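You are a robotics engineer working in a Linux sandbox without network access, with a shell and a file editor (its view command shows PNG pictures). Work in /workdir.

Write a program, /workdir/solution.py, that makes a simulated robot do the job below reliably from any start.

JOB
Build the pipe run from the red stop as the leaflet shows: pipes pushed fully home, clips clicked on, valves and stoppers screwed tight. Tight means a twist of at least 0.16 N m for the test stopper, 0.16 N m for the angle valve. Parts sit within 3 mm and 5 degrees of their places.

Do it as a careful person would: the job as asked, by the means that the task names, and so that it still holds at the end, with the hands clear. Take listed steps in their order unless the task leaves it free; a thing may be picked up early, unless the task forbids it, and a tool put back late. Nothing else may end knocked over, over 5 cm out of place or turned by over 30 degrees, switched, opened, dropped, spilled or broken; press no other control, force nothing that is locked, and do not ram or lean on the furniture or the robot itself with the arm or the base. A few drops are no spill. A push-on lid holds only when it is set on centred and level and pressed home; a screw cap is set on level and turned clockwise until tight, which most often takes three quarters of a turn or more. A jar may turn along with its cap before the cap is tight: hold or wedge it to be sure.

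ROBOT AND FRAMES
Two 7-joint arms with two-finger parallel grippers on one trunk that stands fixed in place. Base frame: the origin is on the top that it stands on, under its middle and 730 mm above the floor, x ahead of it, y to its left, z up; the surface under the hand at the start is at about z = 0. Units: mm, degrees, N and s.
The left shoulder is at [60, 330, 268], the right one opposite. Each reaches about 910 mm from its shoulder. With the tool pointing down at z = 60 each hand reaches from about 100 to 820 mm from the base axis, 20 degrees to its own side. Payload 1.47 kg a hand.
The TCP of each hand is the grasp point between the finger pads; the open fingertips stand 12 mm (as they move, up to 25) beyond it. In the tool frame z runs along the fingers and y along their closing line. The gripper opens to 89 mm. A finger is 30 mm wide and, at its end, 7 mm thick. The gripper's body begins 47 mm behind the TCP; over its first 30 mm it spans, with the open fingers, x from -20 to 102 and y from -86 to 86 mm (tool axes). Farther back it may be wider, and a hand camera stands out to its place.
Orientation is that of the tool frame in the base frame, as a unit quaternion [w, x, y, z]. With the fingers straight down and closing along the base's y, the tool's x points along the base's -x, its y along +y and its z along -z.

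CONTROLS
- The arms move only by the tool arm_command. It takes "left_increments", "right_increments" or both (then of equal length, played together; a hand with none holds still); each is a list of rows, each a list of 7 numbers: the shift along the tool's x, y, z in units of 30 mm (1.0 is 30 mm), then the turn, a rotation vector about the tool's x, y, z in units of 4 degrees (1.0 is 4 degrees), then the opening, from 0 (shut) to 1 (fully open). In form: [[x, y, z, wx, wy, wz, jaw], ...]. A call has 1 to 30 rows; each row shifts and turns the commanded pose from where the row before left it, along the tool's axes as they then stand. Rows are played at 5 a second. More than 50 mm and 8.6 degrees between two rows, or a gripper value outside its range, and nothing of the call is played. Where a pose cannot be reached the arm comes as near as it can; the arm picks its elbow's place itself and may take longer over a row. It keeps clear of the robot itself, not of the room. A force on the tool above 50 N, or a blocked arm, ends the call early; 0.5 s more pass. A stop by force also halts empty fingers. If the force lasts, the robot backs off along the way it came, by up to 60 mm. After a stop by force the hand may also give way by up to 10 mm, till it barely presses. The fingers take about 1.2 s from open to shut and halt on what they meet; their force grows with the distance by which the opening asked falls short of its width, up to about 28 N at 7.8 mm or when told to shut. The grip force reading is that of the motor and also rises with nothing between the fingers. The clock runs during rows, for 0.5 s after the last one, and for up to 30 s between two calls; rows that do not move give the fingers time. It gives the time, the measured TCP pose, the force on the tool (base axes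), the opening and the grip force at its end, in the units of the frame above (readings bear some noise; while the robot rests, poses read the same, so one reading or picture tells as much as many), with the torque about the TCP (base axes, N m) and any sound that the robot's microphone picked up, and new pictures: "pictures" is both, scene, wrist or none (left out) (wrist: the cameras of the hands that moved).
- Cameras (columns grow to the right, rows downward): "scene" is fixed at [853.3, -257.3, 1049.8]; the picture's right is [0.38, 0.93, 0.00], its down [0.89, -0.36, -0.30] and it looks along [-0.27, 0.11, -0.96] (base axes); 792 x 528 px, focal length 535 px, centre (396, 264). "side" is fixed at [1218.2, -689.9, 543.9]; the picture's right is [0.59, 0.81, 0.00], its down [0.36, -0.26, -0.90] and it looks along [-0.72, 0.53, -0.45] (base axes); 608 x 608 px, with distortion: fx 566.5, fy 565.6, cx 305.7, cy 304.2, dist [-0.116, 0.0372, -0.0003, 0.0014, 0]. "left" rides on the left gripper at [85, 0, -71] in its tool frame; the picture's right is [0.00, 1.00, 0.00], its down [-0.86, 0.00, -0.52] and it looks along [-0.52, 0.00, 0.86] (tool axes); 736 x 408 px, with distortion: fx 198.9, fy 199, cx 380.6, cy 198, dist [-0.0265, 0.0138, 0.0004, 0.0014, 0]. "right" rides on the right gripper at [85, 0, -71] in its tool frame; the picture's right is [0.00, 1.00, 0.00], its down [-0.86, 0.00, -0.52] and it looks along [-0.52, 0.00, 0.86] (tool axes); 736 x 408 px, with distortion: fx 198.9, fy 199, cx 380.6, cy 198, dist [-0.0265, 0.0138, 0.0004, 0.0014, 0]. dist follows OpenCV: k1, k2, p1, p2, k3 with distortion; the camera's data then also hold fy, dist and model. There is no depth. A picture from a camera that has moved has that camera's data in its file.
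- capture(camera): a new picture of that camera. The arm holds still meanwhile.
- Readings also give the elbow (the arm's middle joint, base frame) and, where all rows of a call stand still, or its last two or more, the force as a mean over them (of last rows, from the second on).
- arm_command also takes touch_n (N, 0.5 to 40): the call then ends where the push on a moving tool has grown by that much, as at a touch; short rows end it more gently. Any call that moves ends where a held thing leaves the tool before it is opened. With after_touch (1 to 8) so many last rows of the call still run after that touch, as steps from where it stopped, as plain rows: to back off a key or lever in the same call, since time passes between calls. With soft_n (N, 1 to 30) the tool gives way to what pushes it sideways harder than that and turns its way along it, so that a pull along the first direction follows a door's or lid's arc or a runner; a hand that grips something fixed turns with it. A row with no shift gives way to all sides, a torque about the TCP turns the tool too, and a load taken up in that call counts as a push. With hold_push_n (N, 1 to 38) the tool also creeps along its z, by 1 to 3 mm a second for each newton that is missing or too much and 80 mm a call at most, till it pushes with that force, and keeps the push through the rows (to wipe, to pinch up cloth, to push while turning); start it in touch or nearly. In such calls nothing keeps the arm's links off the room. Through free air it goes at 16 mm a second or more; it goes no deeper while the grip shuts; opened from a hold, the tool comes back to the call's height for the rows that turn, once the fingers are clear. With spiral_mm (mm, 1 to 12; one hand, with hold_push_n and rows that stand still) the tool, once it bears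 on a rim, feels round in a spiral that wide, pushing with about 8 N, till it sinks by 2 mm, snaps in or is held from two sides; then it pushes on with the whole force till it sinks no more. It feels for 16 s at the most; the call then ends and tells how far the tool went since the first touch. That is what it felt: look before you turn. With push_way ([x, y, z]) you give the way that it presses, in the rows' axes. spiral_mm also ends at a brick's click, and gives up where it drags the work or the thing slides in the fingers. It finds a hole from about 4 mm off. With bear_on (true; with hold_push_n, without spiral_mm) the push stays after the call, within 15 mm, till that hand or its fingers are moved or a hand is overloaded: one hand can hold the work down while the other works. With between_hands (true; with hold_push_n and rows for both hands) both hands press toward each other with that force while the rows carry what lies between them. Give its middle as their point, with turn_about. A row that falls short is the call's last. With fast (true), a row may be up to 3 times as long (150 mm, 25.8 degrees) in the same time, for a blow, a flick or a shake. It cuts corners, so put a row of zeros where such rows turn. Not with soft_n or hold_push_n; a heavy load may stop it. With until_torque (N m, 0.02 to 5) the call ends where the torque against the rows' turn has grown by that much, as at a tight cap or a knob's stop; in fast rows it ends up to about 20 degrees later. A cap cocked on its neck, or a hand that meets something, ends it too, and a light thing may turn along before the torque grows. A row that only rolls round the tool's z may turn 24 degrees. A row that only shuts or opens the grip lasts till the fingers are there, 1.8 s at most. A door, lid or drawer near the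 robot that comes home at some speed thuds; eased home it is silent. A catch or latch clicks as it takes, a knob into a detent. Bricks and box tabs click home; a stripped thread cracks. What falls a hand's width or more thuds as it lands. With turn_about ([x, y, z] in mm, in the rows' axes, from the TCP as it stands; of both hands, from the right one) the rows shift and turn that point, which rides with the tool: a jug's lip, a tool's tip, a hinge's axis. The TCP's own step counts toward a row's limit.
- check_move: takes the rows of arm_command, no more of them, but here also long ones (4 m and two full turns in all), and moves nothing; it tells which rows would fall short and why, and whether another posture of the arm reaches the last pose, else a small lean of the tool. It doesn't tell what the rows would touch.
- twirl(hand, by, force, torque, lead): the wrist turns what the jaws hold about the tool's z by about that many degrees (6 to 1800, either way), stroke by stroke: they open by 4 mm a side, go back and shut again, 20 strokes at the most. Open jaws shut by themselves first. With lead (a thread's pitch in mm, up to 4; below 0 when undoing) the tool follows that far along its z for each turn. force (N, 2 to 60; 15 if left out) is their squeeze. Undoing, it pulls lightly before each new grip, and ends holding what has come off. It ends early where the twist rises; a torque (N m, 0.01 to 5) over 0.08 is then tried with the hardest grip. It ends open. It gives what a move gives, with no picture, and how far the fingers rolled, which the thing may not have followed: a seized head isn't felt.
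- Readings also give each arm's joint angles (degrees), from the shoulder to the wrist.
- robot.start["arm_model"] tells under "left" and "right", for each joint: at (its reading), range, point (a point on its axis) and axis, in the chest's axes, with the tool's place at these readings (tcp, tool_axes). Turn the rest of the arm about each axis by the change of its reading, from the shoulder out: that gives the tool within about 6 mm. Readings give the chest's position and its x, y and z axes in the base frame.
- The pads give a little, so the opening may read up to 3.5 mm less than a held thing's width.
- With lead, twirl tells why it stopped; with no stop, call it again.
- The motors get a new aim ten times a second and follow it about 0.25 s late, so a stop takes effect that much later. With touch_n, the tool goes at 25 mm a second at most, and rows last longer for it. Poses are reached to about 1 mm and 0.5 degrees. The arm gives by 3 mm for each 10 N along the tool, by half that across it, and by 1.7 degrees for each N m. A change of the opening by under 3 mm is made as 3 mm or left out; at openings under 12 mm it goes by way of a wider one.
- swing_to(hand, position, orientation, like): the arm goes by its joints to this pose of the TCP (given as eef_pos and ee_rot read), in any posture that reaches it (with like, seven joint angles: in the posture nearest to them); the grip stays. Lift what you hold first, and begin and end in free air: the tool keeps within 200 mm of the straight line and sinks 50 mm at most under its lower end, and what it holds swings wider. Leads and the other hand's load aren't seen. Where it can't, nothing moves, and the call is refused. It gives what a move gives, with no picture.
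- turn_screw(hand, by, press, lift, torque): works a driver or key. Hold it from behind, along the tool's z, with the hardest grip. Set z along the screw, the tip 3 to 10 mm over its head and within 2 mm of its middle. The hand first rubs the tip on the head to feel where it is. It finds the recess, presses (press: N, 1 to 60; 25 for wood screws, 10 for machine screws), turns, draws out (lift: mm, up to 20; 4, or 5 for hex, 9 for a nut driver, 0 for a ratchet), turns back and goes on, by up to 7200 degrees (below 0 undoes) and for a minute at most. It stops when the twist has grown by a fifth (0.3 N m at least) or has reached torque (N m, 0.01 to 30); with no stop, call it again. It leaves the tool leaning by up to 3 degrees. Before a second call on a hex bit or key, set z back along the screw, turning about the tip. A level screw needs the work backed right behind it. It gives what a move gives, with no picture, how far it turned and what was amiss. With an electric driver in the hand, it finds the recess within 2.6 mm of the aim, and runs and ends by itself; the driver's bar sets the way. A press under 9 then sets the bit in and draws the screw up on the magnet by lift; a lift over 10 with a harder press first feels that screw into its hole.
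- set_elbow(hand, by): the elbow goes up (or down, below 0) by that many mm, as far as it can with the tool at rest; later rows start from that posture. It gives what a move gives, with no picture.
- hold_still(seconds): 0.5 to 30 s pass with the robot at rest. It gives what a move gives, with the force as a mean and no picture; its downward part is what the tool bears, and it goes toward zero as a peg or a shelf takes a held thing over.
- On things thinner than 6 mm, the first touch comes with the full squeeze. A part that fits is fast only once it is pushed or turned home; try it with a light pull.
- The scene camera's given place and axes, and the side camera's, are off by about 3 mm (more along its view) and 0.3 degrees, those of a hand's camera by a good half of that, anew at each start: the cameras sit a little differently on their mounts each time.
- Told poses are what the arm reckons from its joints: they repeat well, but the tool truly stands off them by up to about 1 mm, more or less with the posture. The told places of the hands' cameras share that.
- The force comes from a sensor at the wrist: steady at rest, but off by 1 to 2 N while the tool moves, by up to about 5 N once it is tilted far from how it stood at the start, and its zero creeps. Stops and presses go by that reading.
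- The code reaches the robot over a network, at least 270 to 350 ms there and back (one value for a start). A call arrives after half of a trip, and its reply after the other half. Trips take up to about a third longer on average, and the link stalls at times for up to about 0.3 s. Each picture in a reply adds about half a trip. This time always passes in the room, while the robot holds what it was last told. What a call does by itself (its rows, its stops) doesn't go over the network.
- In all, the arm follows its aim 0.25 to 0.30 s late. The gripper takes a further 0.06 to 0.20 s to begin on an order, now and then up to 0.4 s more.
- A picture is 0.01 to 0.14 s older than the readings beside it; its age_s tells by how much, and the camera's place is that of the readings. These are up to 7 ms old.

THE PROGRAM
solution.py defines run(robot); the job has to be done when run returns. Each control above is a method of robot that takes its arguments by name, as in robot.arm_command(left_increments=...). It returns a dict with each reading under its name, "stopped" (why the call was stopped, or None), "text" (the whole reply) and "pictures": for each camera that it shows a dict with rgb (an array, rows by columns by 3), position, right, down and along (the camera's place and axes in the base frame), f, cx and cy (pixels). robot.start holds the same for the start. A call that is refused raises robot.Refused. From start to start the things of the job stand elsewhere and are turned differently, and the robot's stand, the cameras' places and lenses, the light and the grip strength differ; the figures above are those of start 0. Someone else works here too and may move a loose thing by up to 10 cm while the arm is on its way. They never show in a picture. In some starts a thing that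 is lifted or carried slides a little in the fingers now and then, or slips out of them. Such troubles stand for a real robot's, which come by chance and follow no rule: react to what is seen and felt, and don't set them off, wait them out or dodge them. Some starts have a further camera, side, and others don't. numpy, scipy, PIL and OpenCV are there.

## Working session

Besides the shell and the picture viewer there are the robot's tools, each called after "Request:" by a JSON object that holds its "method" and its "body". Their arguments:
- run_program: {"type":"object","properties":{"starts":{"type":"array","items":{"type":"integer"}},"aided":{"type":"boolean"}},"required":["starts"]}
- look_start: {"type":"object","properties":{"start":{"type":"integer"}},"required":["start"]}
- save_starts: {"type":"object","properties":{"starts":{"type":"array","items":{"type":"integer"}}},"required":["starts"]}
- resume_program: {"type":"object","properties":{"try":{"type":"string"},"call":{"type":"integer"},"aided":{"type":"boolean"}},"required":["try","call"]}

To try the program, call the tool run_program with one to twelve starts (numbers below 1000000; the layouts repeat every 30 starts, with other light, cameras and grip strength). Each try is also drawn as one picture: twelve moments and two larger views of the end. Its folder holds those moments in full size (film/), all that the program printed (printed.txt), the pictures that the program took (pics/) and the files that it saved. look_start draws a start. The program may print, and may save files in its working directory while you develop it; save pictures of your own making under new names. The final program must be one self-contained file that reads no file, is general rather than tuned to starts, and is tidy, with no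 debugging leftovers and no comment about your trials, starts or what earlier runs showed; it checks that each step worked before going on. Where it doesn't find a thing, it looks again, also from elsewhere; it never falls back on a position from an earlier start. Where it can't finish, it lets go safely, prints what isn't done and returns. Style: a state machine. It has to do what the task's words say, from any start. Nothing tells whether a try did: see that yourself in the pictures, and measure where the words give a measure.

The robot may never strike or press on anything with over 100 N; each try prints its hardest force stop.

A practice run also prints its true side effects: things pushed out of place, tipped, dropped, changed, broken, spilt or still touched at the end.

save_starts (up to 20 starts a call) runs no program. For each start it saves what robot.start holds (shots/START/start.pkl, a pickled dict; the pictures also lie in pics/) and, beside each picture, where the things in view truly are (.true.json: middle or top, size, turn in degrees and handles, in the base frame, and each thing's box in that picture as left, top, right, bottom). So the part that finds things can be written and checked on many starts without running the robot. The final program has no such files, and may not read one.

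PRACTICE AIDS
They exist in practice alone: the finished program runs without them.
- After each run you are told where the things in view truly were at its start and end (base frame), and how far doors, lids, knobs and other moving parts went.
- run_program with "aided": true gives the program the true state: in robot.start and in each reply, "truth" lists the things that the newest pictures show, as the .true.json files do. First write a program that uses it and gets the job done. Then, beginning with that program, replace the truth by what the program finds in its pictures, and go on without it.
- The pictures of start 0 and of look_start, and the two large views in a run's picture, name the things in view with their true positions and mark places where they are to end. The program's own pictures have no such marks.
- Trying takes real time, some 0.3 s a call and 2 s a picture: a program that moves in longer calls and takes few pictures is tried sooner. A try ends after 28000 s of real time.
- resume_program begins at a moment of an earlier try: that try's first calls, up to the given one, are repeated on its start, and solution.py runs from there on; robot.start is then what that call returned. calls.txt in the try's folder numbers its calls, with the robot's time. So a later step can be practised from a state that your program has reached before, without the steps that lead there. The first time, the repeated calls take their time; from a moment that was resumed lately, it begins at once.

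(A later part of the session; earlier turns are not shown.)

```bash
cd /workdir; sed -n 1,320p src/j_job.py
```

```text
# ---------------------------------------------------------------------- job

@dataclass(eq=False)
class Station:
    """A step of the leaflet: a part of a kind goes to a place on the rail."""
    name: str
    kind: Kind
    place: np.ndarray
    entry: float = 0.0          # how far beyond its place it is set down, to be pushed toward the red stop
    base: "Station" = None      # what it is pushed or screwed into
    part: Part = None
    upsets: int = 0
    plans: int = 0
    pressed: bool = False       # whether it has had the firm push that ends all doubt

    def hopeless(self):
        return self.upsets >= MOST_UPSETS or self.plans >= MOST_PLANS


def leaflet_steps():
    fittings = [Station(f"{kind.name} {number}", kind, shift(x, 0, RAIL_FLOOR) @ spin(Z, turn), entry)
                for kind, number, x, turn, entry
                in zip((ELBOW, TEE, TEE, ELBOW), (1, 1, 2, 2), STATIONS, (0, 0, 0, 180), (12, 22.5, 22.5, 22.5))]
    steps = fittings[:1]
    for k in range(3):
        steps += [Station(f"pipe {k + 1}", PIPE, shift(STATIONS[k] + 60, 0, PIPE_HEIGHT), 21.5, fittings[k]), fittings[k + 1]]
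    steps += [Station(f"clip {k + 1}", CLIP, shift(x, 0, RAIL_FLOOR)) for k, x in enumerate(SEATS)]
    steps += [Station(f"{kind.name} on {fittings[k].name}", kind, fittings[k].place @ SCREW_SEAT, 0, fittings[k])
              for kind, k in ((VALVE, 1), (VALVE, 2), (STOPPER, 0), (STOPPER, 3))]
    return steps + [Station("closing up the run", None, fittings[3].place, 0, fittings[3])]


SCREW_SEAT = shift(z=RING_TOP - THREAD)
VIEWS = np.array([shift(-75, 70), shift(-25, 0), shift(-75, -70)])
STOP_PLAY = 0.5     # the first elbow is left so far from the red stop; the first pipe's push closes the gap
SIDESTEP, TEETERING = 60, 4
SLIDE_FIT, CLOSE_UP, PUSH_FIT, FIRM_PUSH, HOLD_DOWN, LEVEL, CLICK_FIT = 4, 9, 27, 38, 28, 15, 38      # the most force for each
TIGHT = 0.28        # N m
MOST_UPSETS, MOST_PLANS = 10, 30
MOST_UPSETS = 7  #DEV

State = Enum("State", "SURVEY SECURE FIND PLAN DISLODGE PICK CARRY SET_DOWN DRIVE VERIFY CLOSE_UP RECOVER END")


class Job:
    """The state machine. Each state is a method that does its step, checks it and returns the next state."""

    def __init__(self, robot):
        readings = dict(robot.start)
        self.robot, self.hands = robot, [Hand(robot, name, readings) for name in ("left", "right")]
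        self.world, self.stations, self.random = World(), leaflet_steps(), np.random.default_rng(0)
        self.todo = list(self.stations)
        self.hand = self.hands[0]       # the hand at work
        self.part = None                # the part being worked on
        self.hop = None                 # the carry under way
        self.held = None                # the part's pose in the tool's frame while the hand holds it
        self.taken_at = None            # the tool's pose where it took the part
        self.misses = 0                 # how often the held part has landed too high
        self.vain_surveys = 0

    def run(self):
        state = State.SURVEY
        while state is not State.END:
            note(state.name, self.station.name)  #DEV
            try:
                state = getattr(self, state.name.lower())()
            except (Setback, self.robot.Refused) as trouble:
                print(f"{self.station.name}: {trouble}")
                note('SETBACK', trouble)  #DEV
                self.station.upsets += 1
                state = State.RECOVER if self.station.upsets < MOST_UPSETS + 3 else State.END
        print("Not done: " + ", ".join(station.name for station in self.todo) if self.todo else "The pipe run is built.")

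    # Helpers

    @property
    def station(self):
        return (self.todo or self.stations[-1:])[0]

    def luck(self, shape):
        """Noise for the choices, which grows with upsets and detours so that a failed way is not simply repeated."""
        return self.random.random(shape) * min(self.station.upsets + self.station.plans // 5, 3)

    def goal(self, station):
        """Where a step's part is to end; what goes into a fitting follows that fitting."""
        if station.kind.screws:
            return station.base.part.pose @ SCREW_SEAT
        return moved(self.world.rail @ station.place, self.along() * (self.creep(station.base) if station.base else 0))

    def creep(self, station):
        """How far a fitted part stands beyond its place, along the rail."""
        return (station.part.pose - self.world.rail @ station.place)[:3, 3] @ self.along()

    def short_by(self, pose):
        """How far a part at this pose still has to go toward the red stop."""
        return (pose - self.goal(self.station))[:3, 3] @ self.along()

    def along(self):
        return self.world.rail[:3, 0]

    def planner(self, part):
        mine = part.kind is self.station.kind
        return Planner(self.hands, self.world.terrain(part), self.world.bench, part.kind,
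                       self.goal(self.station) if mine else part.pose, self.along() * self.station.entry, self.luck)

    def helper(self):
        return next(hand for hand in self.hands if hand is not self.hand)

    def use(self, hand):
        """Puts a hand to work, with the other one out of its way."""
        self.hand = hand
        if not self.helper().parked:
            self.helper().park(self.world.terrain())
        return hand

    def view(self, place):
        """Three close pictures of a place from different sides."""
        terrain, options = self.world.terrain(), []
        for hand, turn in product(self.hands, range(-140, 141, 20)):
            views = placed(spin(Z, bearing(place - hand.shoulder) + turn) @ DOWN, (*place[:2], 88)) @ VIEWS
            rise = max(0, 12 - clearance(terrain, views, hand_points(FULL_GAP, 0)))
            views = shift(z=rise) @ views
            cost = rise / 10 + abs(turn) / 50 + 30 * np.exp(-hand.ease(views).min() / 6) - place[1] * hand.side / 100
            options.append((cost + 2 * hand.parked + self.luck(()), hand, views))
        _, hand, views = min(options, key=lambda option: option[0])
        self.use(hand)
        pictures = []
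        for view in views:
            hand.travel(terrain, view)
            pictures.append(hand.look())
        return pictures

    def examine(self, part):
        """Looks closely at a loose part, and at its neighbours if they show. Tells whether it is there."""
        pictures = self.view(part.place)
        self.world.align(pictures, part.place)
        for picture, other in product(pictures, self.world.parts):
            picture.cover(other.prisms() if other is not part and (other.fitted or other.fresh) else [])
        if not self.world.recognise(part, pictures):
            part.kind, part.doubt = None, 2
            return False
        for other in self.world.loose():
            if not other.fresh and other.distance(part.place) < 100 and other in self.world.parts:
                self.world.recognise(other, pictures, thorough=False)
        return True

    def fingertip_pose(self, hand, terrain, places):
        """The best pose for touching one of the places from above with shut fingers; each place comes with a cost."""
        tools = every([shift(*place[:3]) for place in places], shift(z=fingertip(0)) @ ROUND @ DOWN)
        costs = strain(terrain, hand, shift(z=3) @ tools, np.zeros(len(tools)))[0] + np.repeat(places[:, 3], len(ROUND))
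        costs += np.abs(hand.posture(tools)[:, 6]) / 100
        return costs.min(), tools[costs.argmin()]

    def touch(self, hand, terrain, tool, coming_from=0 * X, beyond=4):
        """Sets the shut fingers on a top where the tool pose says that it is. Tells whether it is there."""
        hand.grip(0)
        hover = moved(tool, Z * max(15, 12 - clearance(terrain, tool, hand.outline())))
        hand.travel(terrain, moved(hover, coming_from))
        hand.move(hover, step=15, rest=1)
        height = hand.lower(tool, beyond)
        if height > 3.5:
            raise Setback("the fingertips met something on the way down")
        return height > -3.5

    def engaged(self, pose):
        """Whether a part at this pose is lined up with its place and only needs driving home."""
        station = self.station
        for twin in self.goal(station) @ turns(Z, station.kind.twins):
            error = inv(twin) @ pose
            x, y, z = (pose - twin)[:3, 3] @ self.world.rail[:3, :3]
            upright = angle_between(error[:3, 2], Z) < 8 or station.kind is PIPE
            if upright and (station.kind.screws or angle_between(error[:3, 0], X) < 8):
                if station.entry:
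                    return -5 < x < station.entry - 5.5 and abs(y) < 5 and -5 < z < (8 if station.kind is PIPE and x < 12 else 5)
                return np.hypot(x, y) < 2.5 and z < (7.5 if station.kind.screws else 3.5)
        return False

    # States

    def survey(self):
        """Finds the bench and the loose parts, roughly, with the scene camera."""
        world = self.world
        for hand in self.hands:
            hand.park(Terrain([]) if world.bench is None else world.terrain())
        picture = Picture(self.robot.capture(camera="scene")["pictures"]["scene"])
        seen, first = find_bench(picture), world.bench is None
        if first:
            world.bench = placed(spin(Z, bearing(seen[:3, 0])), (*seen[:2, 3], 0))
            world.rail, world.leaflet = world.bench @ RAIL_ON_BENCH, find_leaflet(picture, seen)
            for hand in self.hands if world.leaflet is not None else ():
                hand.hurdle = world.bench @ world.leaflet @ LEAFLET_TOP
            place = apply(world.rail, X * STATIONS[0])
            pictures = self.view(place)
            world.align(pictures, place, spans=range(-12, 13, 6))
            note('  bench', world.bench[:3, 3].round(1), turn_of(world.bench).round(2), 'rail', world.rail[:3, 3].round(1), turn_of(world.rail).round(2), support(RAIL, world.rail, pictures))  #DEV
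            if support(RAIL, world.rail, pictures)[0] < 0.3:
                self.hand.park(world.terrain())
                world.bench = None
                raise Setback("the rail was not found")
        world.parts = [part for part in world.parts if part.kind or part.doubt == 2 and self.vain_surveys < 2]
        for part in world.parts:
            part.fresh = False
        wanted = [station.kind.material for station in self.todo if station.kind]
        world.add_spots(world.spots(picture, seen), wanted)
        if self.vain_surveys:
            for x in (-300, -100, 100, 300):
                hand = self.use(max(self.hands, key=lambda hand: hand.side * apply(world.bench, X * x)[1]))
                place = apply(world.bench, np.array([x, -30, 260]))
                hand.travel(world.terrain(), placed(spin(Z, bearing(place - hand.shoulder)) @ DOWN, place))
                world.add_spots(world.spots(hand.look(), world.bench), [])
        note('  parts', ' '.join('%s%s(%d %d)' % (p.material[:2], '?' * p.doubt, *p.place[:2]) for p in world.parts if not p.fitted))  #DEV
        return State.SECURE

    def secure(self):
        """Brings in a part that teeters on the board's front edge, from where the work could shake it off the table."""
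        world = self.world
        for part in sorted(world.loose(), key=world.footing):
            suspect = world.footing(part) < (TEETERING if part.kind else TEETERING + 12) and part in world.parts
            if suspect and self.examine(part) and world.footing(part) < TEETERING:
                self.part, self.hop = part, self.planner(part).aside(part.pose, part.place)
                note('  securing', part.kind.name, self.hop and (self.hop.cost, self.hop.grasp['width'], self.hop.target[:3, 3]))  #DEV
                if self.hop:
                    return State.PICK
        return State.FIND

    def find(self):
        """Takes the parts in the order in which they lie; looks closely at the next and at what is near it or its place."""
        kind = self.station.kind
        if self.station.hopeless():
            return State.RECOVER
        if kind is None:
            return State.CLOSE_UP
        goal = self.goal(self.station)[:3, 3]
        choice = [part for part in self.world.parts if part.material == kind.material and not part.fitted and part.doubt < 2
                  and (part.kind in (None, kind) or self.vain_surveys and not part.fresh)]
        if not choice:
            self.vain_surveys += 1
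            raise Setback(f"no {kind.name} was found")
        self.part = min(choice, key=lambda part: (part is not self.part, part.doubt, part.place @ self.along()))
        likely = not self.part.doubt
        if not self.examine(self.part):
            return State.SURVEY if likely else State.FIND
        if self.part.kind is not kind:
            return State.FIND
        for other in self.world.loose():
            if not other.fresh and min(other.distance(self.part.place), other.distance(goal)) < 85 and other in self.world.parts:
                self.examine(other)
        self.vain_surveys = 0
        return State.PLAN

    def plan(self):
        """Chooses the next carry: for the part itself, or for a neighbour that is in the way."""
        part, goal = self.part, self.goal(self.station)
        self.station.plans += 1
        if self.engaged(part.pose) and not (part.kind.screws or part.kind is PIPE and self.station.pressed):
            return State.DRIVE
        others = [other for other in self.world.loose() if other is not part and other.kind]
        path = apply(np.array([goal, moved(goal, self.along() * self.station.entry)]), part.kind.shape.points)
        free = Terrain([prism for other in others for prism in other.prisms()]).above(path, 4).min() > 0
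        self.hop = self.planner(part).plan(part.pose) if free else None
        near = [(other.distance(place), other, place) for other in others for place in (part.place, goal[:3, 3])[1 - free:]]
        for distance, other, place in sorted(near, key=lambda entry: entry[0]):
            if not self.hop and distance < 110 and (other.fresh or self.examine(other)):
                self.part, self.hop = other, self.planner(other).aside(other.pose, place)
        if not self.hop and free:
            self.part, self.hop = part, self.planner(part).aside(part.pose, part.place)
        if not self.hop:
            self.part = part if free or not others else min(others, key=lambda other: other.distance(goal[:3, 3]))
            return State.DISLODGE
        note('  hop', self.part.kind.name, self.hop.arm.name, 'cost %.1f final %s width %.0f' % (self.hop.cost, self.hop.final, self.hop.grasp['width']), 'lean %.0f -> %.0f' % tuple(angle_between((p @ self.hop.grasp['pose'])[:3, 2], -Z) for p in (self.part.pose, self.hop.target)), self.hop.grasp['pose'][:3, 3].round(), 'to', self.hop.target[:3, 3].round())  #DEV
        return State.PICK

    def dislodge(self):
        """Slides a part that offers no grasp a little way toward open ground, with the side of the shut fingers."""
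        part, terrain, others = self.part, self.world.terrain(), self.world.terrain(self.part)
        points, options = apply(part.pose, part.kind.shape.points), []
        for hand, turn, across, up in product(self.hands, ROUND, CROSSWISE, (-4, 2)):
            way = turn[:3, 0]
            behind = part.place + way * ((points - part.place) @ way).min() + Z * (up + fingertip(0))
            tools = np.array([placed(turn @ across @ DOWN, behind + way * far) for far in (-22, -8, 6, 20)])
            cost = strain(terrain, hand, tools[:1], np.zeros(1))[0][0] + strain(others, hand, tools, np.zeros(4))[0].max()
            cost += sum(max(0, -others.above(points + way * far)) for far in (10, 20, 30)) + up / 3
            x, y, _ = apply(inv(self.world.bench), part.place + 30 * way)
            options.append((cost + max(abs(x) - 480, abs(y) - 160, 0) / 3 + self.luck(()), hand, tools[0], way))
        cost, hand, tool, way = min(options, key=lambda option: option[0])
        if np.isinf(cost):
            raise Setback(f"the {part.kind.name} can be neither grasped nor pushed")
        self.touch(self.use(hand), terrain, tool, beyond=0)
        hand.feel(42 * way, 6, 3)
        note('  dislodged', hand.name, 'cost %.1f' % cost, way.round(1), (hand.pose() - tool)[:3, 3].round(1), hand.load().round(1))  #DEV
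        hand.nudge(-5 * way)
        hand.withdraw(terrain)
        part.put(moved(part.pose, 20 * way))
        return State.FIND

    def pick(self):
        """Checks from above that the part is still there, and takes it."""
        part, grasp, hand = self.part, self.hop.grasp, self.use(self.hop.arm)
        shape, width, terrain = part.kind.shape, grasp["width"], self.world.terrain()
        tool = part.pose @ grasp["pose"]
        leeway = strain(self.world.terrain(part), hand, tool[None], width[None])[1][0]
        rise = Z * max(15, 12 - clearance(terrain, tool, hand_points(width, (FULL_GAP - width) / 2)))
        hand.travel(terrain, moved(tool, rise))
        pictures = [hand.look()]
        before = part.pose  #DEV
        self.world.align(pictures, part.place)
        note('  part moved', (part.pose - before)[:3, 3].round(1))  #DEV
        pose = refine(shape, part.pose, pictures, (1.5, 1.5, 0.3, 0, 0, 2), shift(*part.place))
        note('  hover plain %.2f' % (support(shape, pose, pictures)[0] / part.kind.plain), (pose - part.pose)[:3, 3].round(1), 'leeway', leeway, versus(part.kind, pose))  #DEV
        if support(shape, pose, pictures)[0] < 0.33 * part.kind.plain:
            raise Setback(f"the {part.kind.name} is no longer where it was")
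        part.put(pose)
        tool = pose @ grasp["pose"]
        hand.grip(width + 2 * leeway)
        hand.move(moved(tool, rise))
        if hand.lower(tool) > 2.5:
            raise Setback("the fingers met something on the way down")
        held = inv(hand.pose()) @ pose
```

```bash
cd /workdir; sed -n 320,700p src/j_job.py
```

```text
        held = inv(hand.pose()) @ pose
        held[1, 3] = inv(grasp["pose"])[1, 3]
        hand.grip(0)
        note('  gap', hand.gap(), hand.load().round(1), hand.read('grasp_force'))  #DEV
        if not -5 < hand.gap() - width < 3:
            hand.grip(width + 2 * leeway)
            raise Setback(f"the fingers did not shut on the {part.kind.name} as planned")
        self.held, self.taken_at, self.misses = held, tool, 0
        return State.DRIVE if self.hop.final and self.engaged(pose) else State.CARRY

    def carry(self):
        """Brings the part over its target and measures both."""
        part, hop, hand = self.part, self.hop, self.hand
        terrain = self.world.terrain(part)
        for _ in range(3):
            tool, load = self.set_in_pose() @ inv(self.held), apply(self.held, part.kind.shape.points)
            rise = max(12 - clearance(terrain, tool, np.vstack([hand.outline(), load])), 25 - terrain.above(apply(tool, load), 8))
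            hand.travel(terrain, moved(tool, Z * rise), load)
            picture = hand.look()
            if hand.gap() < hop.grasp["width"] / 2:
                raise Setback(f"the {part.kind.name} has slipped out")
            self.held, slid = self.find_in_hand(picture)
            if not slid:
                break
            if self.taken_at is None:
                hop.target = tool @ self.held
            elif not self.can_set_down(terrain):
                raise Setback(f"the {part.kind.name} slid too far in the fingers")
        picture.cover(part.kind.shape.at(hand.pose() @ self.held))
        bench, goal = self.world.bench, self.goal(self.station)
        self.world.align([picture], hop.target[:3, 3])
        if hop.final and part.kind.screws:
            self.measure(self.station.base.part, [picture])
        before = hop.target  #DEV
        hop.target = self.goal(self.station) @ inv(goal) @ hop.target if hop.final else self.world.bench @ inv(bench) @ hop.target
        note('  target moved', (hop.target - before)[:3, 3].round(1))  #DEV
        return State.SET_DOWN

    def set_in_pose(self):
        return moved(self.hop.target, self.along() * self.station.entry * self.hop.final)

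    def can_set_down(self, terrain):
        tools = shift(z=1.5) @ np.array([self.set_in_pose(), self.hop.target]) @ inv(self.held)
        axial = angle_between(self.held[:3, 2], -Z) < 4 and np.hypot(*self.held[:2, 3]) < 3
        return (np.isfinite(strain(terrain, self.hand, tools, np.full(2, self.hop.grasp["width"]))[0]).all()
                and (axial or not (self.hop.final and self.part.kind.screws)))

    def find_in_hand(self, picture):
        """The held part's pose in the tool's frame, and whether it has slid from where it was."""
        shape, tool = self.part.kind.shape, self.hand.pose()
        pads = tool @ shift(z=fingertip(self.hand.gap()) - 9)
        twists = turns(Z, range(-12, 13, 4) if self.part.kind in (ELBOW, TEE) else [0])     # they are held by a round neck
        firm = locate(shape, tool @ self.held @ twists, [picture], (0.6, 0.4, 0.6, 0.7, 1, 1), pads)
        plumb = pads @ spin(Y, angle_about(pads[:3, 1], pads[:3, 2], -Z))
        starts = [plumb @ shift(z=sag) @ spin(Y, turn) @ inv(plumb) @ firm for sag, turn in product((0, 4, 8), range(-24, 25, 8))]
        slid = locate(shape, starts, [picture], (0.8, 0.4, 3, 0.7, 8, 1), plumb)
        (a, evidence), (b, rival) = (support(shape, pose, [picture]) for pose in (firm, slid))
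        for tag, pose, sh, ev in ('firm', firm, a, evidence), ('slid', slid, b, rival):  #DEV
            d = inv(pads) @ pose @ inv(tool @ self.held) @ pads  #DEV
            note('  in hand', tag, 'plain %.2f ev %.0f' % (sh / self.part.kind.plain, ev), d[:3, 3].round(1), turn_of(d).round(1), versus(self.part.kind, pose))  #DEV
        has_slid = rival > (evidence + 15 if self.misses and self.part.kind is not PIPE else 1.25 * evidence + 35)
        return inv(tool) @ (slid if has_slid else firm), has_slid

    def measure(self, part, pictures, shifts=(0, -2.5, 2.5, 5)):
        """Follows a fitting that may have crept along the rail."""
        starts = [moved(part.pose, self.along() * x) for x in shifts]
        part.put(locate(part.kind.shape, starts, pictures, (2, 1, 0.2, 0, 0, 1)))
        note('  measure', part.kind.name, (inv(self.world.rail) @ part.pose)[:3, 3].round(1), versus(part.kind, part.pose))  #DEV

    def set_down(self):
        """Lowers the part by touch and lets go unless it is to be driven home; if it lands too high, it is measured anew."""
        part, hop, hand = self.part, self.hop, self.hand
        tool = self.set_in_pose() @ inv(self.held)
        hand.move(moved(placed(tool, hand.aim[:3, 3]), (tool - hand.pose())[:3, 3] * (1, 1, 0)))
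        if part.kind is PIPE:       # it lands off its middle, and would pivot under a firmer touch
            hand.lower(moved(tool, 3.5 * Z))
            hand.push(moved(tool, -6 * Z), -Z, 1.2)
        else:
            hand.lower(tool, beyond=6)
        note('  landed %.1f' % (hand.pose() - tool)[2, 3], hand.load().round(1), (hand.pose() - tool)[:2, 3].round(1))  #DEV
        if part.kind.screws and hop.target[2, 2] > 0.9 and self.taken_at is not None:
            down = self.find_hole(tool)
        else:
            down = (hand.pose() - tool)[2, 3] < (4.8 if hop.final and part.kind is CLIP else 3.5 if hop.final else 8)
        if not down and self.taken_at is not None:
            self.misses += 1
            if self.misses > 2:
                raise Setback(f"the {part.kind.name} did not sink into its place")
            return State.CARRY
        hand.relax()
        part.put(hand.pose() @ self.held)
        if hop.final and part.kind is not CLIP:
            return State.DRIVE
        self.let_go()
        return State.DRIVE if hop.final else State.FIND

    def find_hole(self, tool):
        """Tells whether the held part's thread stands in its hole, after feeling round for it if it is on the rim."""
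        hand = self.hand
        for felt_round in (False, True):
            height = (hand.pose() - tool)[2, 3]
            if height < THREAD - 2.4 or height < THREAD + 3 and hand.hemmed_in(self.world.rail[:3, 1]):
                return True
            if felt_round or height > THREAD + 6:
                return False
            hand.play([], rest=3, hold_push_n=6, spiral_mm=5, push_way=(-hand.pose()[2, :3]).tolist())
            note('  spiral', (hand.pose() - tool)[:3, 3].round(1), hand.load().round(1))  #DEV
            hand.aim = hand.pose()
            hand.relax()

    def let_go(self):
        hand, part = self.hand, self.part
        part.put(hand.pose() @ self.held)
        leeway = strain(self.world.terrain(part), hand, moved(hand.pose(), Z)[None], self.hop.grasp["width"][None])[1][0]
        self.held, part.fresh = None, False
        hand.grip(hand.gap() + 2 + 2 * leeway)
        hand.withdraw(self.world.terrain())

    def drive(self):
        """Pushes, clicks or screws the part home."""
        station = self.station
        if station.kind is CLIP:
            self.press_on(apply(self.goal(station), Z * CLIP_TOP), CLICK_FIT)
        elif station.kind.screws:
            self.screw_in()
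        elif self.held is None:
            self.press_home()
        elif station.kind is PIPE:
            self.hold_down(station.base.part)
            self.push_home(PUSH_FIT, beyond=10, tries=3)
            self.hand.press(SLIDE_FIT)      # lays the pipe level on its seat
            note('  levelled', self.hand.pose()[:3, 3], self.hand.load().round(1))  #DEV
            self.hand.relax()
            self.stand_back()
            self.let_go()
        else:
            self.push_home(SLIDE_FIT, beyond=-STOP_PLAY if station is self.stations[0] else 4, tries=8)
            self.let_go()
        return State.VERIFY

    def push_home(self, force, beyond, tries):
        """Pushes the held part toward the red stop, at most so far beyond its place; feels about if it catches on a rim."""
        hand, along = self.hand, self.along()
        home = self.hop.target @ inv(self.held)
        home[2, 3] = hand.pose()[2, 3]
        for y, z in [(0, 0), (1.5, 0), (-1.5, 0), (0, 2.5), (2, 2.5), (-2, 2.5), (3, 0), (-3, 0)][:tries]:
            aim = moved(home, self.world.rail[:3, :3] @ (-beyond, y, z))
            hand.settle(aim[:3, 3] + along * ((hand.pose() - aim)[:3, 3] @ along + 2.5 * bool(y or z)))
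            hand.push(aim, -along, force)
            note('  pushed to', ((hand.pose() - home)[:3, 3] @ self.world.rail[:3, :3]).round(1), hand.load().round(1), (y, z))  #DEV
            hand.relax()
            note('  relaxed', ((hand.pose() - home)[:3, 3] @ self.world.rail[:3, :3]).round(1), hand.load().round(1), self.helper().load().round(1))  #DEV
            if (hand.pose() - home)[:3, 3] @ along < 9:
                break

    def press_home(self):
        """Levels a part that has stopped short in the run, and pushes it on."""
        station, part = self.station, self.part
        if part.kind is not PIPE and (part.pose - self.goal(station))[2, 3] > 1.5:
            self.press_on(apply(part.pose, Z * RING_TOP), LEVEL)
        last = next((step.part for step in reversed(self.stations) if step.part and step.kind in (ELBOW, TEE)), None)
        self.push_from_behind(part, self.short_by(part.pose), FIRM_PUSH if last else SLIDE_FIT, held_down=last)
        station.pressed = True

    def push_from_behind(self, part, distance, force, lean=0, held_down=None):
        """Pushes a part in the run toward the red stop with the edge of the shut fingers."""
        rail, along, terrain = self.world.rail, self.along(), self.world.terrain()
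        hand = self.use(max(self.hands, key=lambda hand: hand.side * along[1]))
        back = apply(inv(rail) @ part.pose, part.kind.shape.points)[:, 0].max()
        tools = rail @ shift(back + 19, 0, PIPE_HEIGHT - 5) @ spin(Y, lean) @ shift(z=fingertip(0)) @ LENGTHWISE @ DOWN
        tool = tools[hand.ease(tools).argmax()]
        self.touch(hand, terrain, tool, beyond=0)
        if held_down:
            self.hold_down(held_down)
        hand.push(moved(tool, -along * (distance + 15)), -along, force)
        note('  pushed from behind', ((hand.pose() - tool)[:3, 3] @ rail[:3, :3]).round(1), hand.load().round(1))  #DEV
        hand.relax(resting=0)
        hand.nudge(3 * along)
        self.stand_back()
        hand.withdraw(terrain)

    def hold_down(self, fitting):
        """Presses on a fitting with the other hand's shut fingers, so that neither it tips nor the board slides."""
        helper = self.helper()
        tip = placed(self.world.rail, apply(fitting.pose, Z * RING_TOP)) @ shift(6, 0, 5) @ spin(Y, -45)
        tools = tip @ CROSSWISE @ DOWN @ shift(z=-fingertip(0))
        if not self.touch(helper, self.world.terrain(self.part), tools[helper.ease(tools).argmax()], -SIDESTEP * self.along()):
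            raise Setback(f"the {fitting.kind.name} could not be held down")
        helper.press(HOLD_DOWN)
        note('  holding', helper.pose()[:3, 3], helper.load().round(1))  #DEV

    def stand_back(self):
        """Takes the other hand out of the way."""
        helper, terrain = self.helper(), self.world.terrain(self.part)
        if not helper.parked:
            helper.relax(resting=0)
            helper.nudge(20 * Z, step=10)
            helper.nudge(SIDESTEP * helper.side * Y)
            helper.withdraw(terrain)
            helper.park(terrain)

    def press_on(self, top, force):
        terrain = self.world.terrain()
        options = [(*self.fingertip_pose(hand, terrain, np.array([[*top, hand.parked]])), hand) for hand in self.hands]
        _, tool, hand = min(options, key=lambda option: option[0])
        self.touch(self.use(hand), terrain, tool)
        snaps = hand.snaps  #DEV
        hand.press(force)
        note('  pressed %.1f' % (hand.pose() - tool)[2, 3], hand.load().round(1), 'snaps', hand.snaps - snaps)  #DEV
        hand.withdraw(terrain)

    def screw_in(self):
        hand = self.hand
        hand.press(2)
        for _ in range(4):
            reply = hand.call("twirl", hand=hand.name, by=1500, force=15, torque=TIGHT, lead=1.8)
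            note('  twirl', extras(reply), hand.pose()[:3, 3].round(1))  #DEV
            if reply["stopped"]:
                break
        hand.aim, hand.opening = hand.pose(), hand.gap()
        note('  creep %.1f' % ((hand.pose() - self.world.rail @ self.station.place)[:3, 3] @ self.along()))  #DEV
        self.part.put(self.goal(self.station))
        self.held = None
        hand.withdraw(self.world.terrain())
        if "torque" not in (reply["stopped"] or ""):
            raise Setback(f"the {self.part.kind.name} did not come tight")

    def verify(self):
        """Measures the part against its place; one that is not home is taken up again."""
        station, part, world = self.station, self.part, self.world
        shape, place = part.kind.shape, self.goal(station)[:3, 3] + self.along() * 22 * (part.kind is PIPE)
        pictures = self.view(place)
        world.align(pictures, place)
        if station.base:
            self.measure(station.base.part, pictures)
        if part.kind is PIPE:
            for picture in pictures:
                picture.cover(station.base.part.prisms())
        goal = self.goal(station)
        if station.entry:
            skews = [shift(-47) @ spin((0, *skew)) @ shift(47) for skew in product((0, -2.5), (0, -2.5, 2.5))]
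            starts = every([moved(goal, self.along() * x) for x in range(-3, 25, 3)], skews if part.kind is PIPE else skews[:1])
        else:
            starts = every([moved(goal, Z * z) for z in (0, 3, 6)], turns(Z, range(0, 360, 30) if part.kind is VALVE else [0]))
        pose = locate(shape, starts, pictures, (3, 3, 3, 3, 3, 5))
        x, y, z = (pose - goal)[:3, 3] @ world.rail[:3, :3]
        plain = support(shape, pose, pictures)[0] / part.kind.plain
        note('  verify plain %.2f' % plain, np.round((x, y, z), 1), turn_of(inv(goal) @ pose).round(1), versus(part.kind, pose))  #DEV
        if plain < (0.65 if part.kind is PIPE else 0.45):
            raise Setback(f"the {part.kind.name} is not at its place")
        part.put(pose)
        short = station.entry and x > (2.6 if station.pressed else 1.4)
        if short or abs(y) > 3 or z > (2.5 if part.kind is PIPE or part.kind.screws else 1.5) or not self.engaged(pose):
            if station.entry and self.engaged(pose) and not station.pressed:
                return State.DRIVE
            raise Setback(f"the {part.kind.name} is not home")
        station.part, part.fitted, self.part = part, True, None
        if part.kind in (ELBOW, TEE):
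            part.put(part.kind.squared(pose))
        self.todo.remove(station)
        return State.FIND

    def close_up(self):
        """Screwing can draw the fittings apart along the rail; if it has, pushes the run back against the red stop."""
        last = self.station.base
        for allowed, force in ((1.5, CLOSE_UP), (3, LEVEL), (4.5, None)):
            pictures = self.view(last.part.place)
            self.world.align(pictures, last.part.place)
            self.measure(last.part, pictures, np.arange(-10, 6, 2.5))
            note('  creep of the run %.1f' % self.creep(last))  #DEV
            if self.creep(last) < allowed:
                self.todo.remove(self.station)
                break
            if force:
                self.push_from_behind(last.part, self.creep(last), force, lean=20)
        self.hand.park(self.world.terrain())
        return State.END

    def recover(self):
        """Gets the hands free after an upset. A part that is still held goes back to where it was taken."""
        hand, world = self.hand, self.world
        if self.held is not None:
            hand.aim = hand.pose()
            self.stand_back()
            hand.grip(0)
            if hand.gap() < 5:
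                self.held = None
            elif self.engaged(hand.pose() @ self.held):
                self.let_go()
            elif self.taken_at is not None:
                self.hop, self.taken_at = replace(self.hop, target=self.taken_at @ self.held, final=False), None
                return State.CARRY
            else:
                hand.lower(moved(hand.pose(), -150 * Z))
                self.let_go()
        for hand in self.hands:
            if not hand.parked and world.bench is not None:
                hand.withdraw(world.terrain())
                hand.park(world.terrain())
        return State.END if self.station.hopeless() else State.SURVEY


def run(robot):
    Job(robot).run()
```

```bash
cd /workdir; grep -n "SETBACK\|could not" runs/042_start136/log.txt | head -30; sed -n 1,140p runs/042_start136/log.txt | cut -c1-220
```

```text
41:SETBACK the elbow could not be held down @207/262
64:SETBACK the elbow could not be held down @336/398
87:SETBACK the elbow could not be held down @471/545
151:SETBACK the tee could not be held down @911/1166
155:SETBACK stopped in row 2 (left hand): the held thing left the tool; the commanded pose is now the measured one @937/1204
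171:SETBACK stopped in row 18 (left hand): the held thing left the tool; the commanded pose is now the measured one @992/1255
185:SETBACK the pipe can be neither grasped nor pushed @1045/1312
199:SETBACK the pipe can be neither grasped nor pushed @1121/1390
208:SETBACK the pipe can be neither grasped nor pushed @1151/1421
217:SETBACK the pipe can be neither grasped nor pushed @1182/1456
SURVEY elbow 1 @0/0
  bench [535.2 -20.   -0.2] [-0.05  0.03 89.96] rail [465.1 -20.4  -0.3] [-0.05  0.03 89.96] (np.float64(0.7023603225280372), np.float64(3546.989788183084))
  parts bl(695 -175) bl(615 145) br(592 392) br(411 -296) br(362 243) br(609 -384) co(561 115) co(561 -156) co(561 -20) wh(685 33) wh(512 -288) wh(534 224) ch(575 198) ch(672 -71) ch?(350 202)
SECURE elbow 1 @26/63
FIND elbow 1 @26/63
  recognise brass tee plain 1.07 ev 980  #6 at [ 609. -385.   35.] err [-0.4 -0.1  0.3] tilt 0/0
FIND elbow 1 @47/90
  recognise brass elbow plain 1.16 ev 1010  #9 at [ 410. -300.   36.] err [0.2 0.4 0.6] tilt 0/0
PLAN elbow 1 @64/110
  hop elbow right cost 6.3 final True width 27 lean 15 -> 15 [ 4.  0. 56.] to [ 465. -210.   16.]
PICK elbow 1 @64/111
  part moved [-0.6 -0.7 -0.3]
  hover plain 1.00 [ 0.6 -0.1  0. ] leeway 6.0 #10 at [ 410. -300.   35.] err [ 0.2 -0.4  0.3] tilt 0/0
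  gap 26.8 [ 0.7 -0.1  0.2] 27.8
CARRY elbow 1 @84/127
  in hand firm plain 1.07 ev 203 [0.1 0.1 0.2] [ 0.  -0.  -0.1] #11 at [ 465. -192.   92.] err [-0.7  0.7  0.4] tilt 0/0
  in hand slid plain 1.08 ev 208 [0.1 0.1 0.2] [ 0.1 -0.1 -0.1] #11 at [ 465. -192.   92.] err [-0.7  0.6  0.4] tilt 0/0
  target moved [0.2 1.3 0. ]
SET_DOWN elbow 1 @95/143
  landed 0.3 [-0.2  0.1  1.4] [-0.3  0.5]
DRIVE elbow 1 @105/154
  pushed to [0.5 1.  0.2] [-0.1  0.2  0.6] (0, 0)
  relaxed [0.5 1.  0.2] [-0.1  0.2  0.6] [-0.5  0.4  0.1]
VERIFY elbow 1 @120/172
  verify plain 0.98 [ 0.9 -0.4  0.3] [0.1 0.1 0.8] #14 at [ 465. -204.   39.] err [0.4 0.2 0.5] tilt 0/0
FIND pipe 1 @130/184
  recognise copper pipe plain 1.12 ev 463  #17 at [ 560. -155.   27.] err [ 0.2 -0.1 -0.3] tilt 4/4
PLAN pipe 1 @142/196
  hop pipe left cost 4.3 final True width 15 lean 15 -> 15 [12.  0. 19.] to [ 465. -150.   36.]
PICK pipe 1 @142/196
  part moved [ 0.6 -1.4  0.8]
  hover plain 0.77 [-0.2  0.1 -0. ] leeway 6.0 #18 at [ 561. -156.   27.] err [ 0.7 -1.4  0.5] tilt 0/4
  gap 14.8 [-0.4  0.1  0. ] 28.2
CARRY pipe 1 @170/216
  in hand firm plain 0.72 ev 40 [-0.  -0.   0.1] [-0.   0.2 -0.1] #19 at [ 464. -129.   81.] err [-0.  -1.6  1.7] tilt 0/4
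  in hand slid plain 0.72 ev 40 [-0.5 -0.1  0.8] [-0.   0.1 -0.2] #19 at [ 464. -129.   80.] err [-0.1 -2.2  1.1] tilt 0/4
  target moved [0.2 2.1 0.7]
SET_DOWN pipe 1 @176/225
  landed -0.0 [ 0.3 -0.2  1.2] [0.3 0.1]
DRIVE pipe 1 @191/240
SETBACK the elbow could not be held down @207/262
RECOVER pipe 1 @207/262
CARRY pipe 1 @220/280
  in hand firm plain 0.85 ev 51 [ 0.1 -0.   0.1] [ 0.  -0.2 -0. ] #20 at [ 561. -157.   80.] err [ 0.9 -0.8  0.9] tilt 1/5
  in hand slid plain 0.90 ev 56 [-0.3 -0.1  0.9] [ 0.  -0.4 -0. ] #20 at [ 561. -157.   79.] err [ 0.9 -1.4  0.2] tilt 1/5
  target moved [-0.2  0.3 -0.3]
SET_DOWN pipe 1 @226/288
  landed -0.4 [-0.7  0.6  2.5] [0.  0.3]
FIND pipe 1 @252/316
  recognise copper pipe plain 1.13 ev 466  #23 at [ 560. -155.   27.] err [ 0.1 -0.1 -0.3] tilt 8/4
PLAN pipe 1 @273/334
  hop pipe left cost 5.2 final True width 15 lean 15 -> 15 [-12.   0.  19.] to [ 465. -148.   36.]
PICK pipe 1 @273/334
  part moved [ 0.7 -0.8  0.5]
  hover plain 0.71 [-0.1 -0.5  0. ] leeway 6.0 #24 at [ 561. -156.   27.] err [ 0.8 -1.3  0.2] tilt 0/4
  gap 14.8 [0.1 0.2 0.4] 27.7
CARRY pipe 1 @299/354
  in hand firm plain 0.79 ev 47 [-0. -0.  0.] [-0.   0.1 -0.2] #25 at [ 465. -126.   81.] err [ 0.6 -1.2  1.5] tilt 0/5
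  in hand slid plain 0.79 ev 48 [-0.4 -0.1  0.7] [-0.   0.  -0.3] #25 at [ 465. -127.   80.] err [ 0.6 -1.8  1. ] tilt 0/5
  target moved [ 0.4 -0.3  0.6]
SET_DOWN pipe 1 @305/362
  landed 0.0 [0.1 0.4 1.8] [ 0.8 -0.6]
DRIVE pipe 1 @322/379
SETBACK the elbow could not be held down @336/398
RECOVER pipe 1 @336/398
CARRY pipe 1 @352/419
  in hand firm plain 1.00 ev 66 [ 0.  -0.   0.1] [ 0.  -0.1  0. ] #26 at [ 560. -156.   80.] err [ 0.9 -1.1  1.5] tilt 0/4
  in hand slid plain 1.01 ev 67 [ 0.1 -0.   0.1] [ 0.  -0.1  0. ] #26 at [ 560. -156.   79.] err [ 0.9 -1.1  1.5] tilt 0/4
  target moved [-0.3  0.  -0.3]
SET_DOWN pipe 1 @357/428
  landed 0.6 [-0.8  0.2  2.5] [ 0.5 -0.1]
FIND pipe 1 @384/457
  recognise copper pipe plain 1.17 ev 514  #29 at [ 560. -155.   27.] err [-0.1  0.4  1. ] tilt 42/6
PLAN pipe 1 @403/475
  hop pipe left cost 6.9 final True width 15 lean 15 -> 15 [-12.   0.  19.] to [ 464. -148.   36.]
PICK pipe 1 @403/475
  part moved [ 1.  -0.6  0.8]
  hover plain 0.70 [-0.3 -0.1 -0. ] leeway 6.0 #30 at [ 561. -155.   28.] err [ 0.6 -0.4  1.8] tilt 0/6
  gap 14.8 [0.3 0.1 0.1] 28.1
CARRY pipe 1 @431/496
  in hand firm plain 0.70 ev 39 [-0.1 -0.   0. ] [-0.   0.3 -0.1] #31 at [ 464. -127.   81.] err [ 0.9 -1.1  2.1] tilt 0/5
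  in hand slid plain 0.74 ev 43 [-0.6 -0.   0.7] [-0.   0.3 -0.1] #31 at [ 464. -128.   81.] err [ 0.9 -1.7  1.5] tilt 0/5
  target moved [ 0.3 -0.3  0.5]
SET_DOWN pipe 1 @437/504
  landed 0.5 [-0.8  0.7  2.7] [-0.1  0.2]
DRIVE pipe 1 @455/524
SETBACK the elbow could not be held down @471/545
RECOVER pipe 1 @471/545
CARRY pipe 1 @484/562
  in hand firm plain 0.90 ev 57 [-0.  0.  0.] [-0.  -0.1  0. ] #32 at [ 561. -155.   80.] err [ 0.9 -0.1  1.9] tilt 0/5
  in hand slid plain 0.94 ev 60 [-0.5  0.   0.8] [ 0.  -0.3  0. ] #32 at [ 561. -156.   79.] err [ 0.9 -0.8  1.4] tilt 0/5
  target moved [-0.2  0.  -0.3]
SET_DOWN pipe 1 @491/571
  landed 0.3 [-0.3  0.5  2.8] [0.1 0.5]
FIND pipe 1 @520/602
  recognise copper pipe plain 1.12 ev 466  #35 at [ 560. -154.   27.] err [ 0.1 -0.  -0.5] tilt 15/5
PLAN pipe 1 @539/618
  hop pipe left cost 8.8 final True width 15 lean 15 -> 15 [12.  0. 17.] to [ 465. -149.   36.]
PICK pipe 1 @539/618
  part moved [ 0.6 -1.1  0.8]
  hover plain 0.75 [-0. -0. -0.] leeway 6.0 #36 at [ 561. -155.   27.] err [ 0.7 -1.2  0.3] tilt 0/5
  gap 14.8 [0.  0.2 0.1] 28.0
CARRY pipe 1 @565/639
  in hand firm plain 0.70 ev 38 [-0. -0. -0.] [-0.   0.1 -0.3] #37 at [ 464. -127.   81.] err [ 0.1 -1.2  0.6] tilt 0/5
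  in hand slid plain 0.73 ev 41 [-0.1 -0.   0. ] [-0.1  0.  -0.5] #37 at [ 464. -127.   81.] err [ 0.1 -1.2  0.5] tilt 0/5
  target moved [0.3 0.8 0. ]
SET_DOWN pipe 1 @572/647
  landed 0.7 [ 0.5 -0.7  2.5] [ 0.8 -0.2]
DRIVE pipe 1 @591/667
  holding [ 466.1 -221.3   82. ] [-4.2 -0.2 32.3]
  pushed to [-6.2 -1.3 -0.2] [ 0.9 27.7  1.8] (0, 0)
  relaxed [-6.1 -1.8 -0.6] [ 1.   2.3 -1.3] [-2.2 -2.3 31.2]
  levelled [ 467.  -141.9   53.3] [-0.3  1.6  5.3]
VERIFY pipe 1 @718/930
  measure elbow [-189.9   -0.2   16.2] #40 at [ 467. -206.   41.] err [ 0.6 -0.2  1.8] tilt 0/0
  verify plain 1.37 [-0.4 -1.   0.2] [-1.1  0.5 -1.4] #40 at [ 467. -153.   38.] err [ 0.4 -0.7  1.7] tilt 1/5
FIND tee 1 @730/943
  recognise brass tee plain 1.07 ev 975  #43 at [ 609. -386.   35.] err [0.  0.1 0.1] tilt 0/0
PLAN tee 1 @751/963
  hop tee right cost 2.5 final True width 27 lean 15 -> 15 [ 0.  5. 59.] to [465. -92.  16.]
PICK tee 1 @751/964
  part moved [ 0.   0.2 -0.2]
  hover plain 1.11 [-0.1 -0.2 -0. ] leeway 6.0 #44 at [ 609. -386.   35.] err [-0.   0.1 -0.1] tilt 0/0
  gap 26.8 [ 0.8  0.2 -0.1] 27.9
CARRY tee 1 @768/978
  in hand firm plain 1.00 ev 200 [-0.3  0.1  0.1] [-0.1 -0.1  0.1] #45 at [466. -70.  92.] err [-0.7 -0.   0.4] tilt 0/0
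  in hand slid plain 1.03 ev 208 [-0.8  0.1  0.6] [-0.1  0.7  0. ] #45 at [466. -70.  92.] err [-1.1 -0.1  0.1] tilt 1/0
  target moved [ 0.1 -0.4  0.3]
SET_DOWN tee 1 @777/993
  landed 0.0 [0.6 0.1 1.5] [0.2 0.1]
DRIVE tee 1 @787/1005
  pushed to [ 0.4 -0.5  0.1] [0.7 4.4 0.2] (0, 0)
  relaxed [ 0.7 -0.5 -0.2] [0.2 1.1 1. ] [-0.2  0.3  0.2]
VERIFY tee 1 @816/1050
  verify plain 0.98 [ 0.2 -0.7  0.5] [-0.4  0.1  0.6] #48 at [466. -92.  40.] err [ 0.1 -0.1  0.6] tilt 0/0
FIND pipe 2 @827/1063
  recognise copper pipe plain 1.18 ev 503  #51 at [561. -21.  27.] err [-0.4  0.1  0.6] tilt 2/9
PLAN pipe 2 @840/1077
  hop pipe left cost 4.5 final True width 15 lean 15 -> 15 [12.  0. 19.] to [465. -32.  36.]
PICK pipe 2 @840/1077
```

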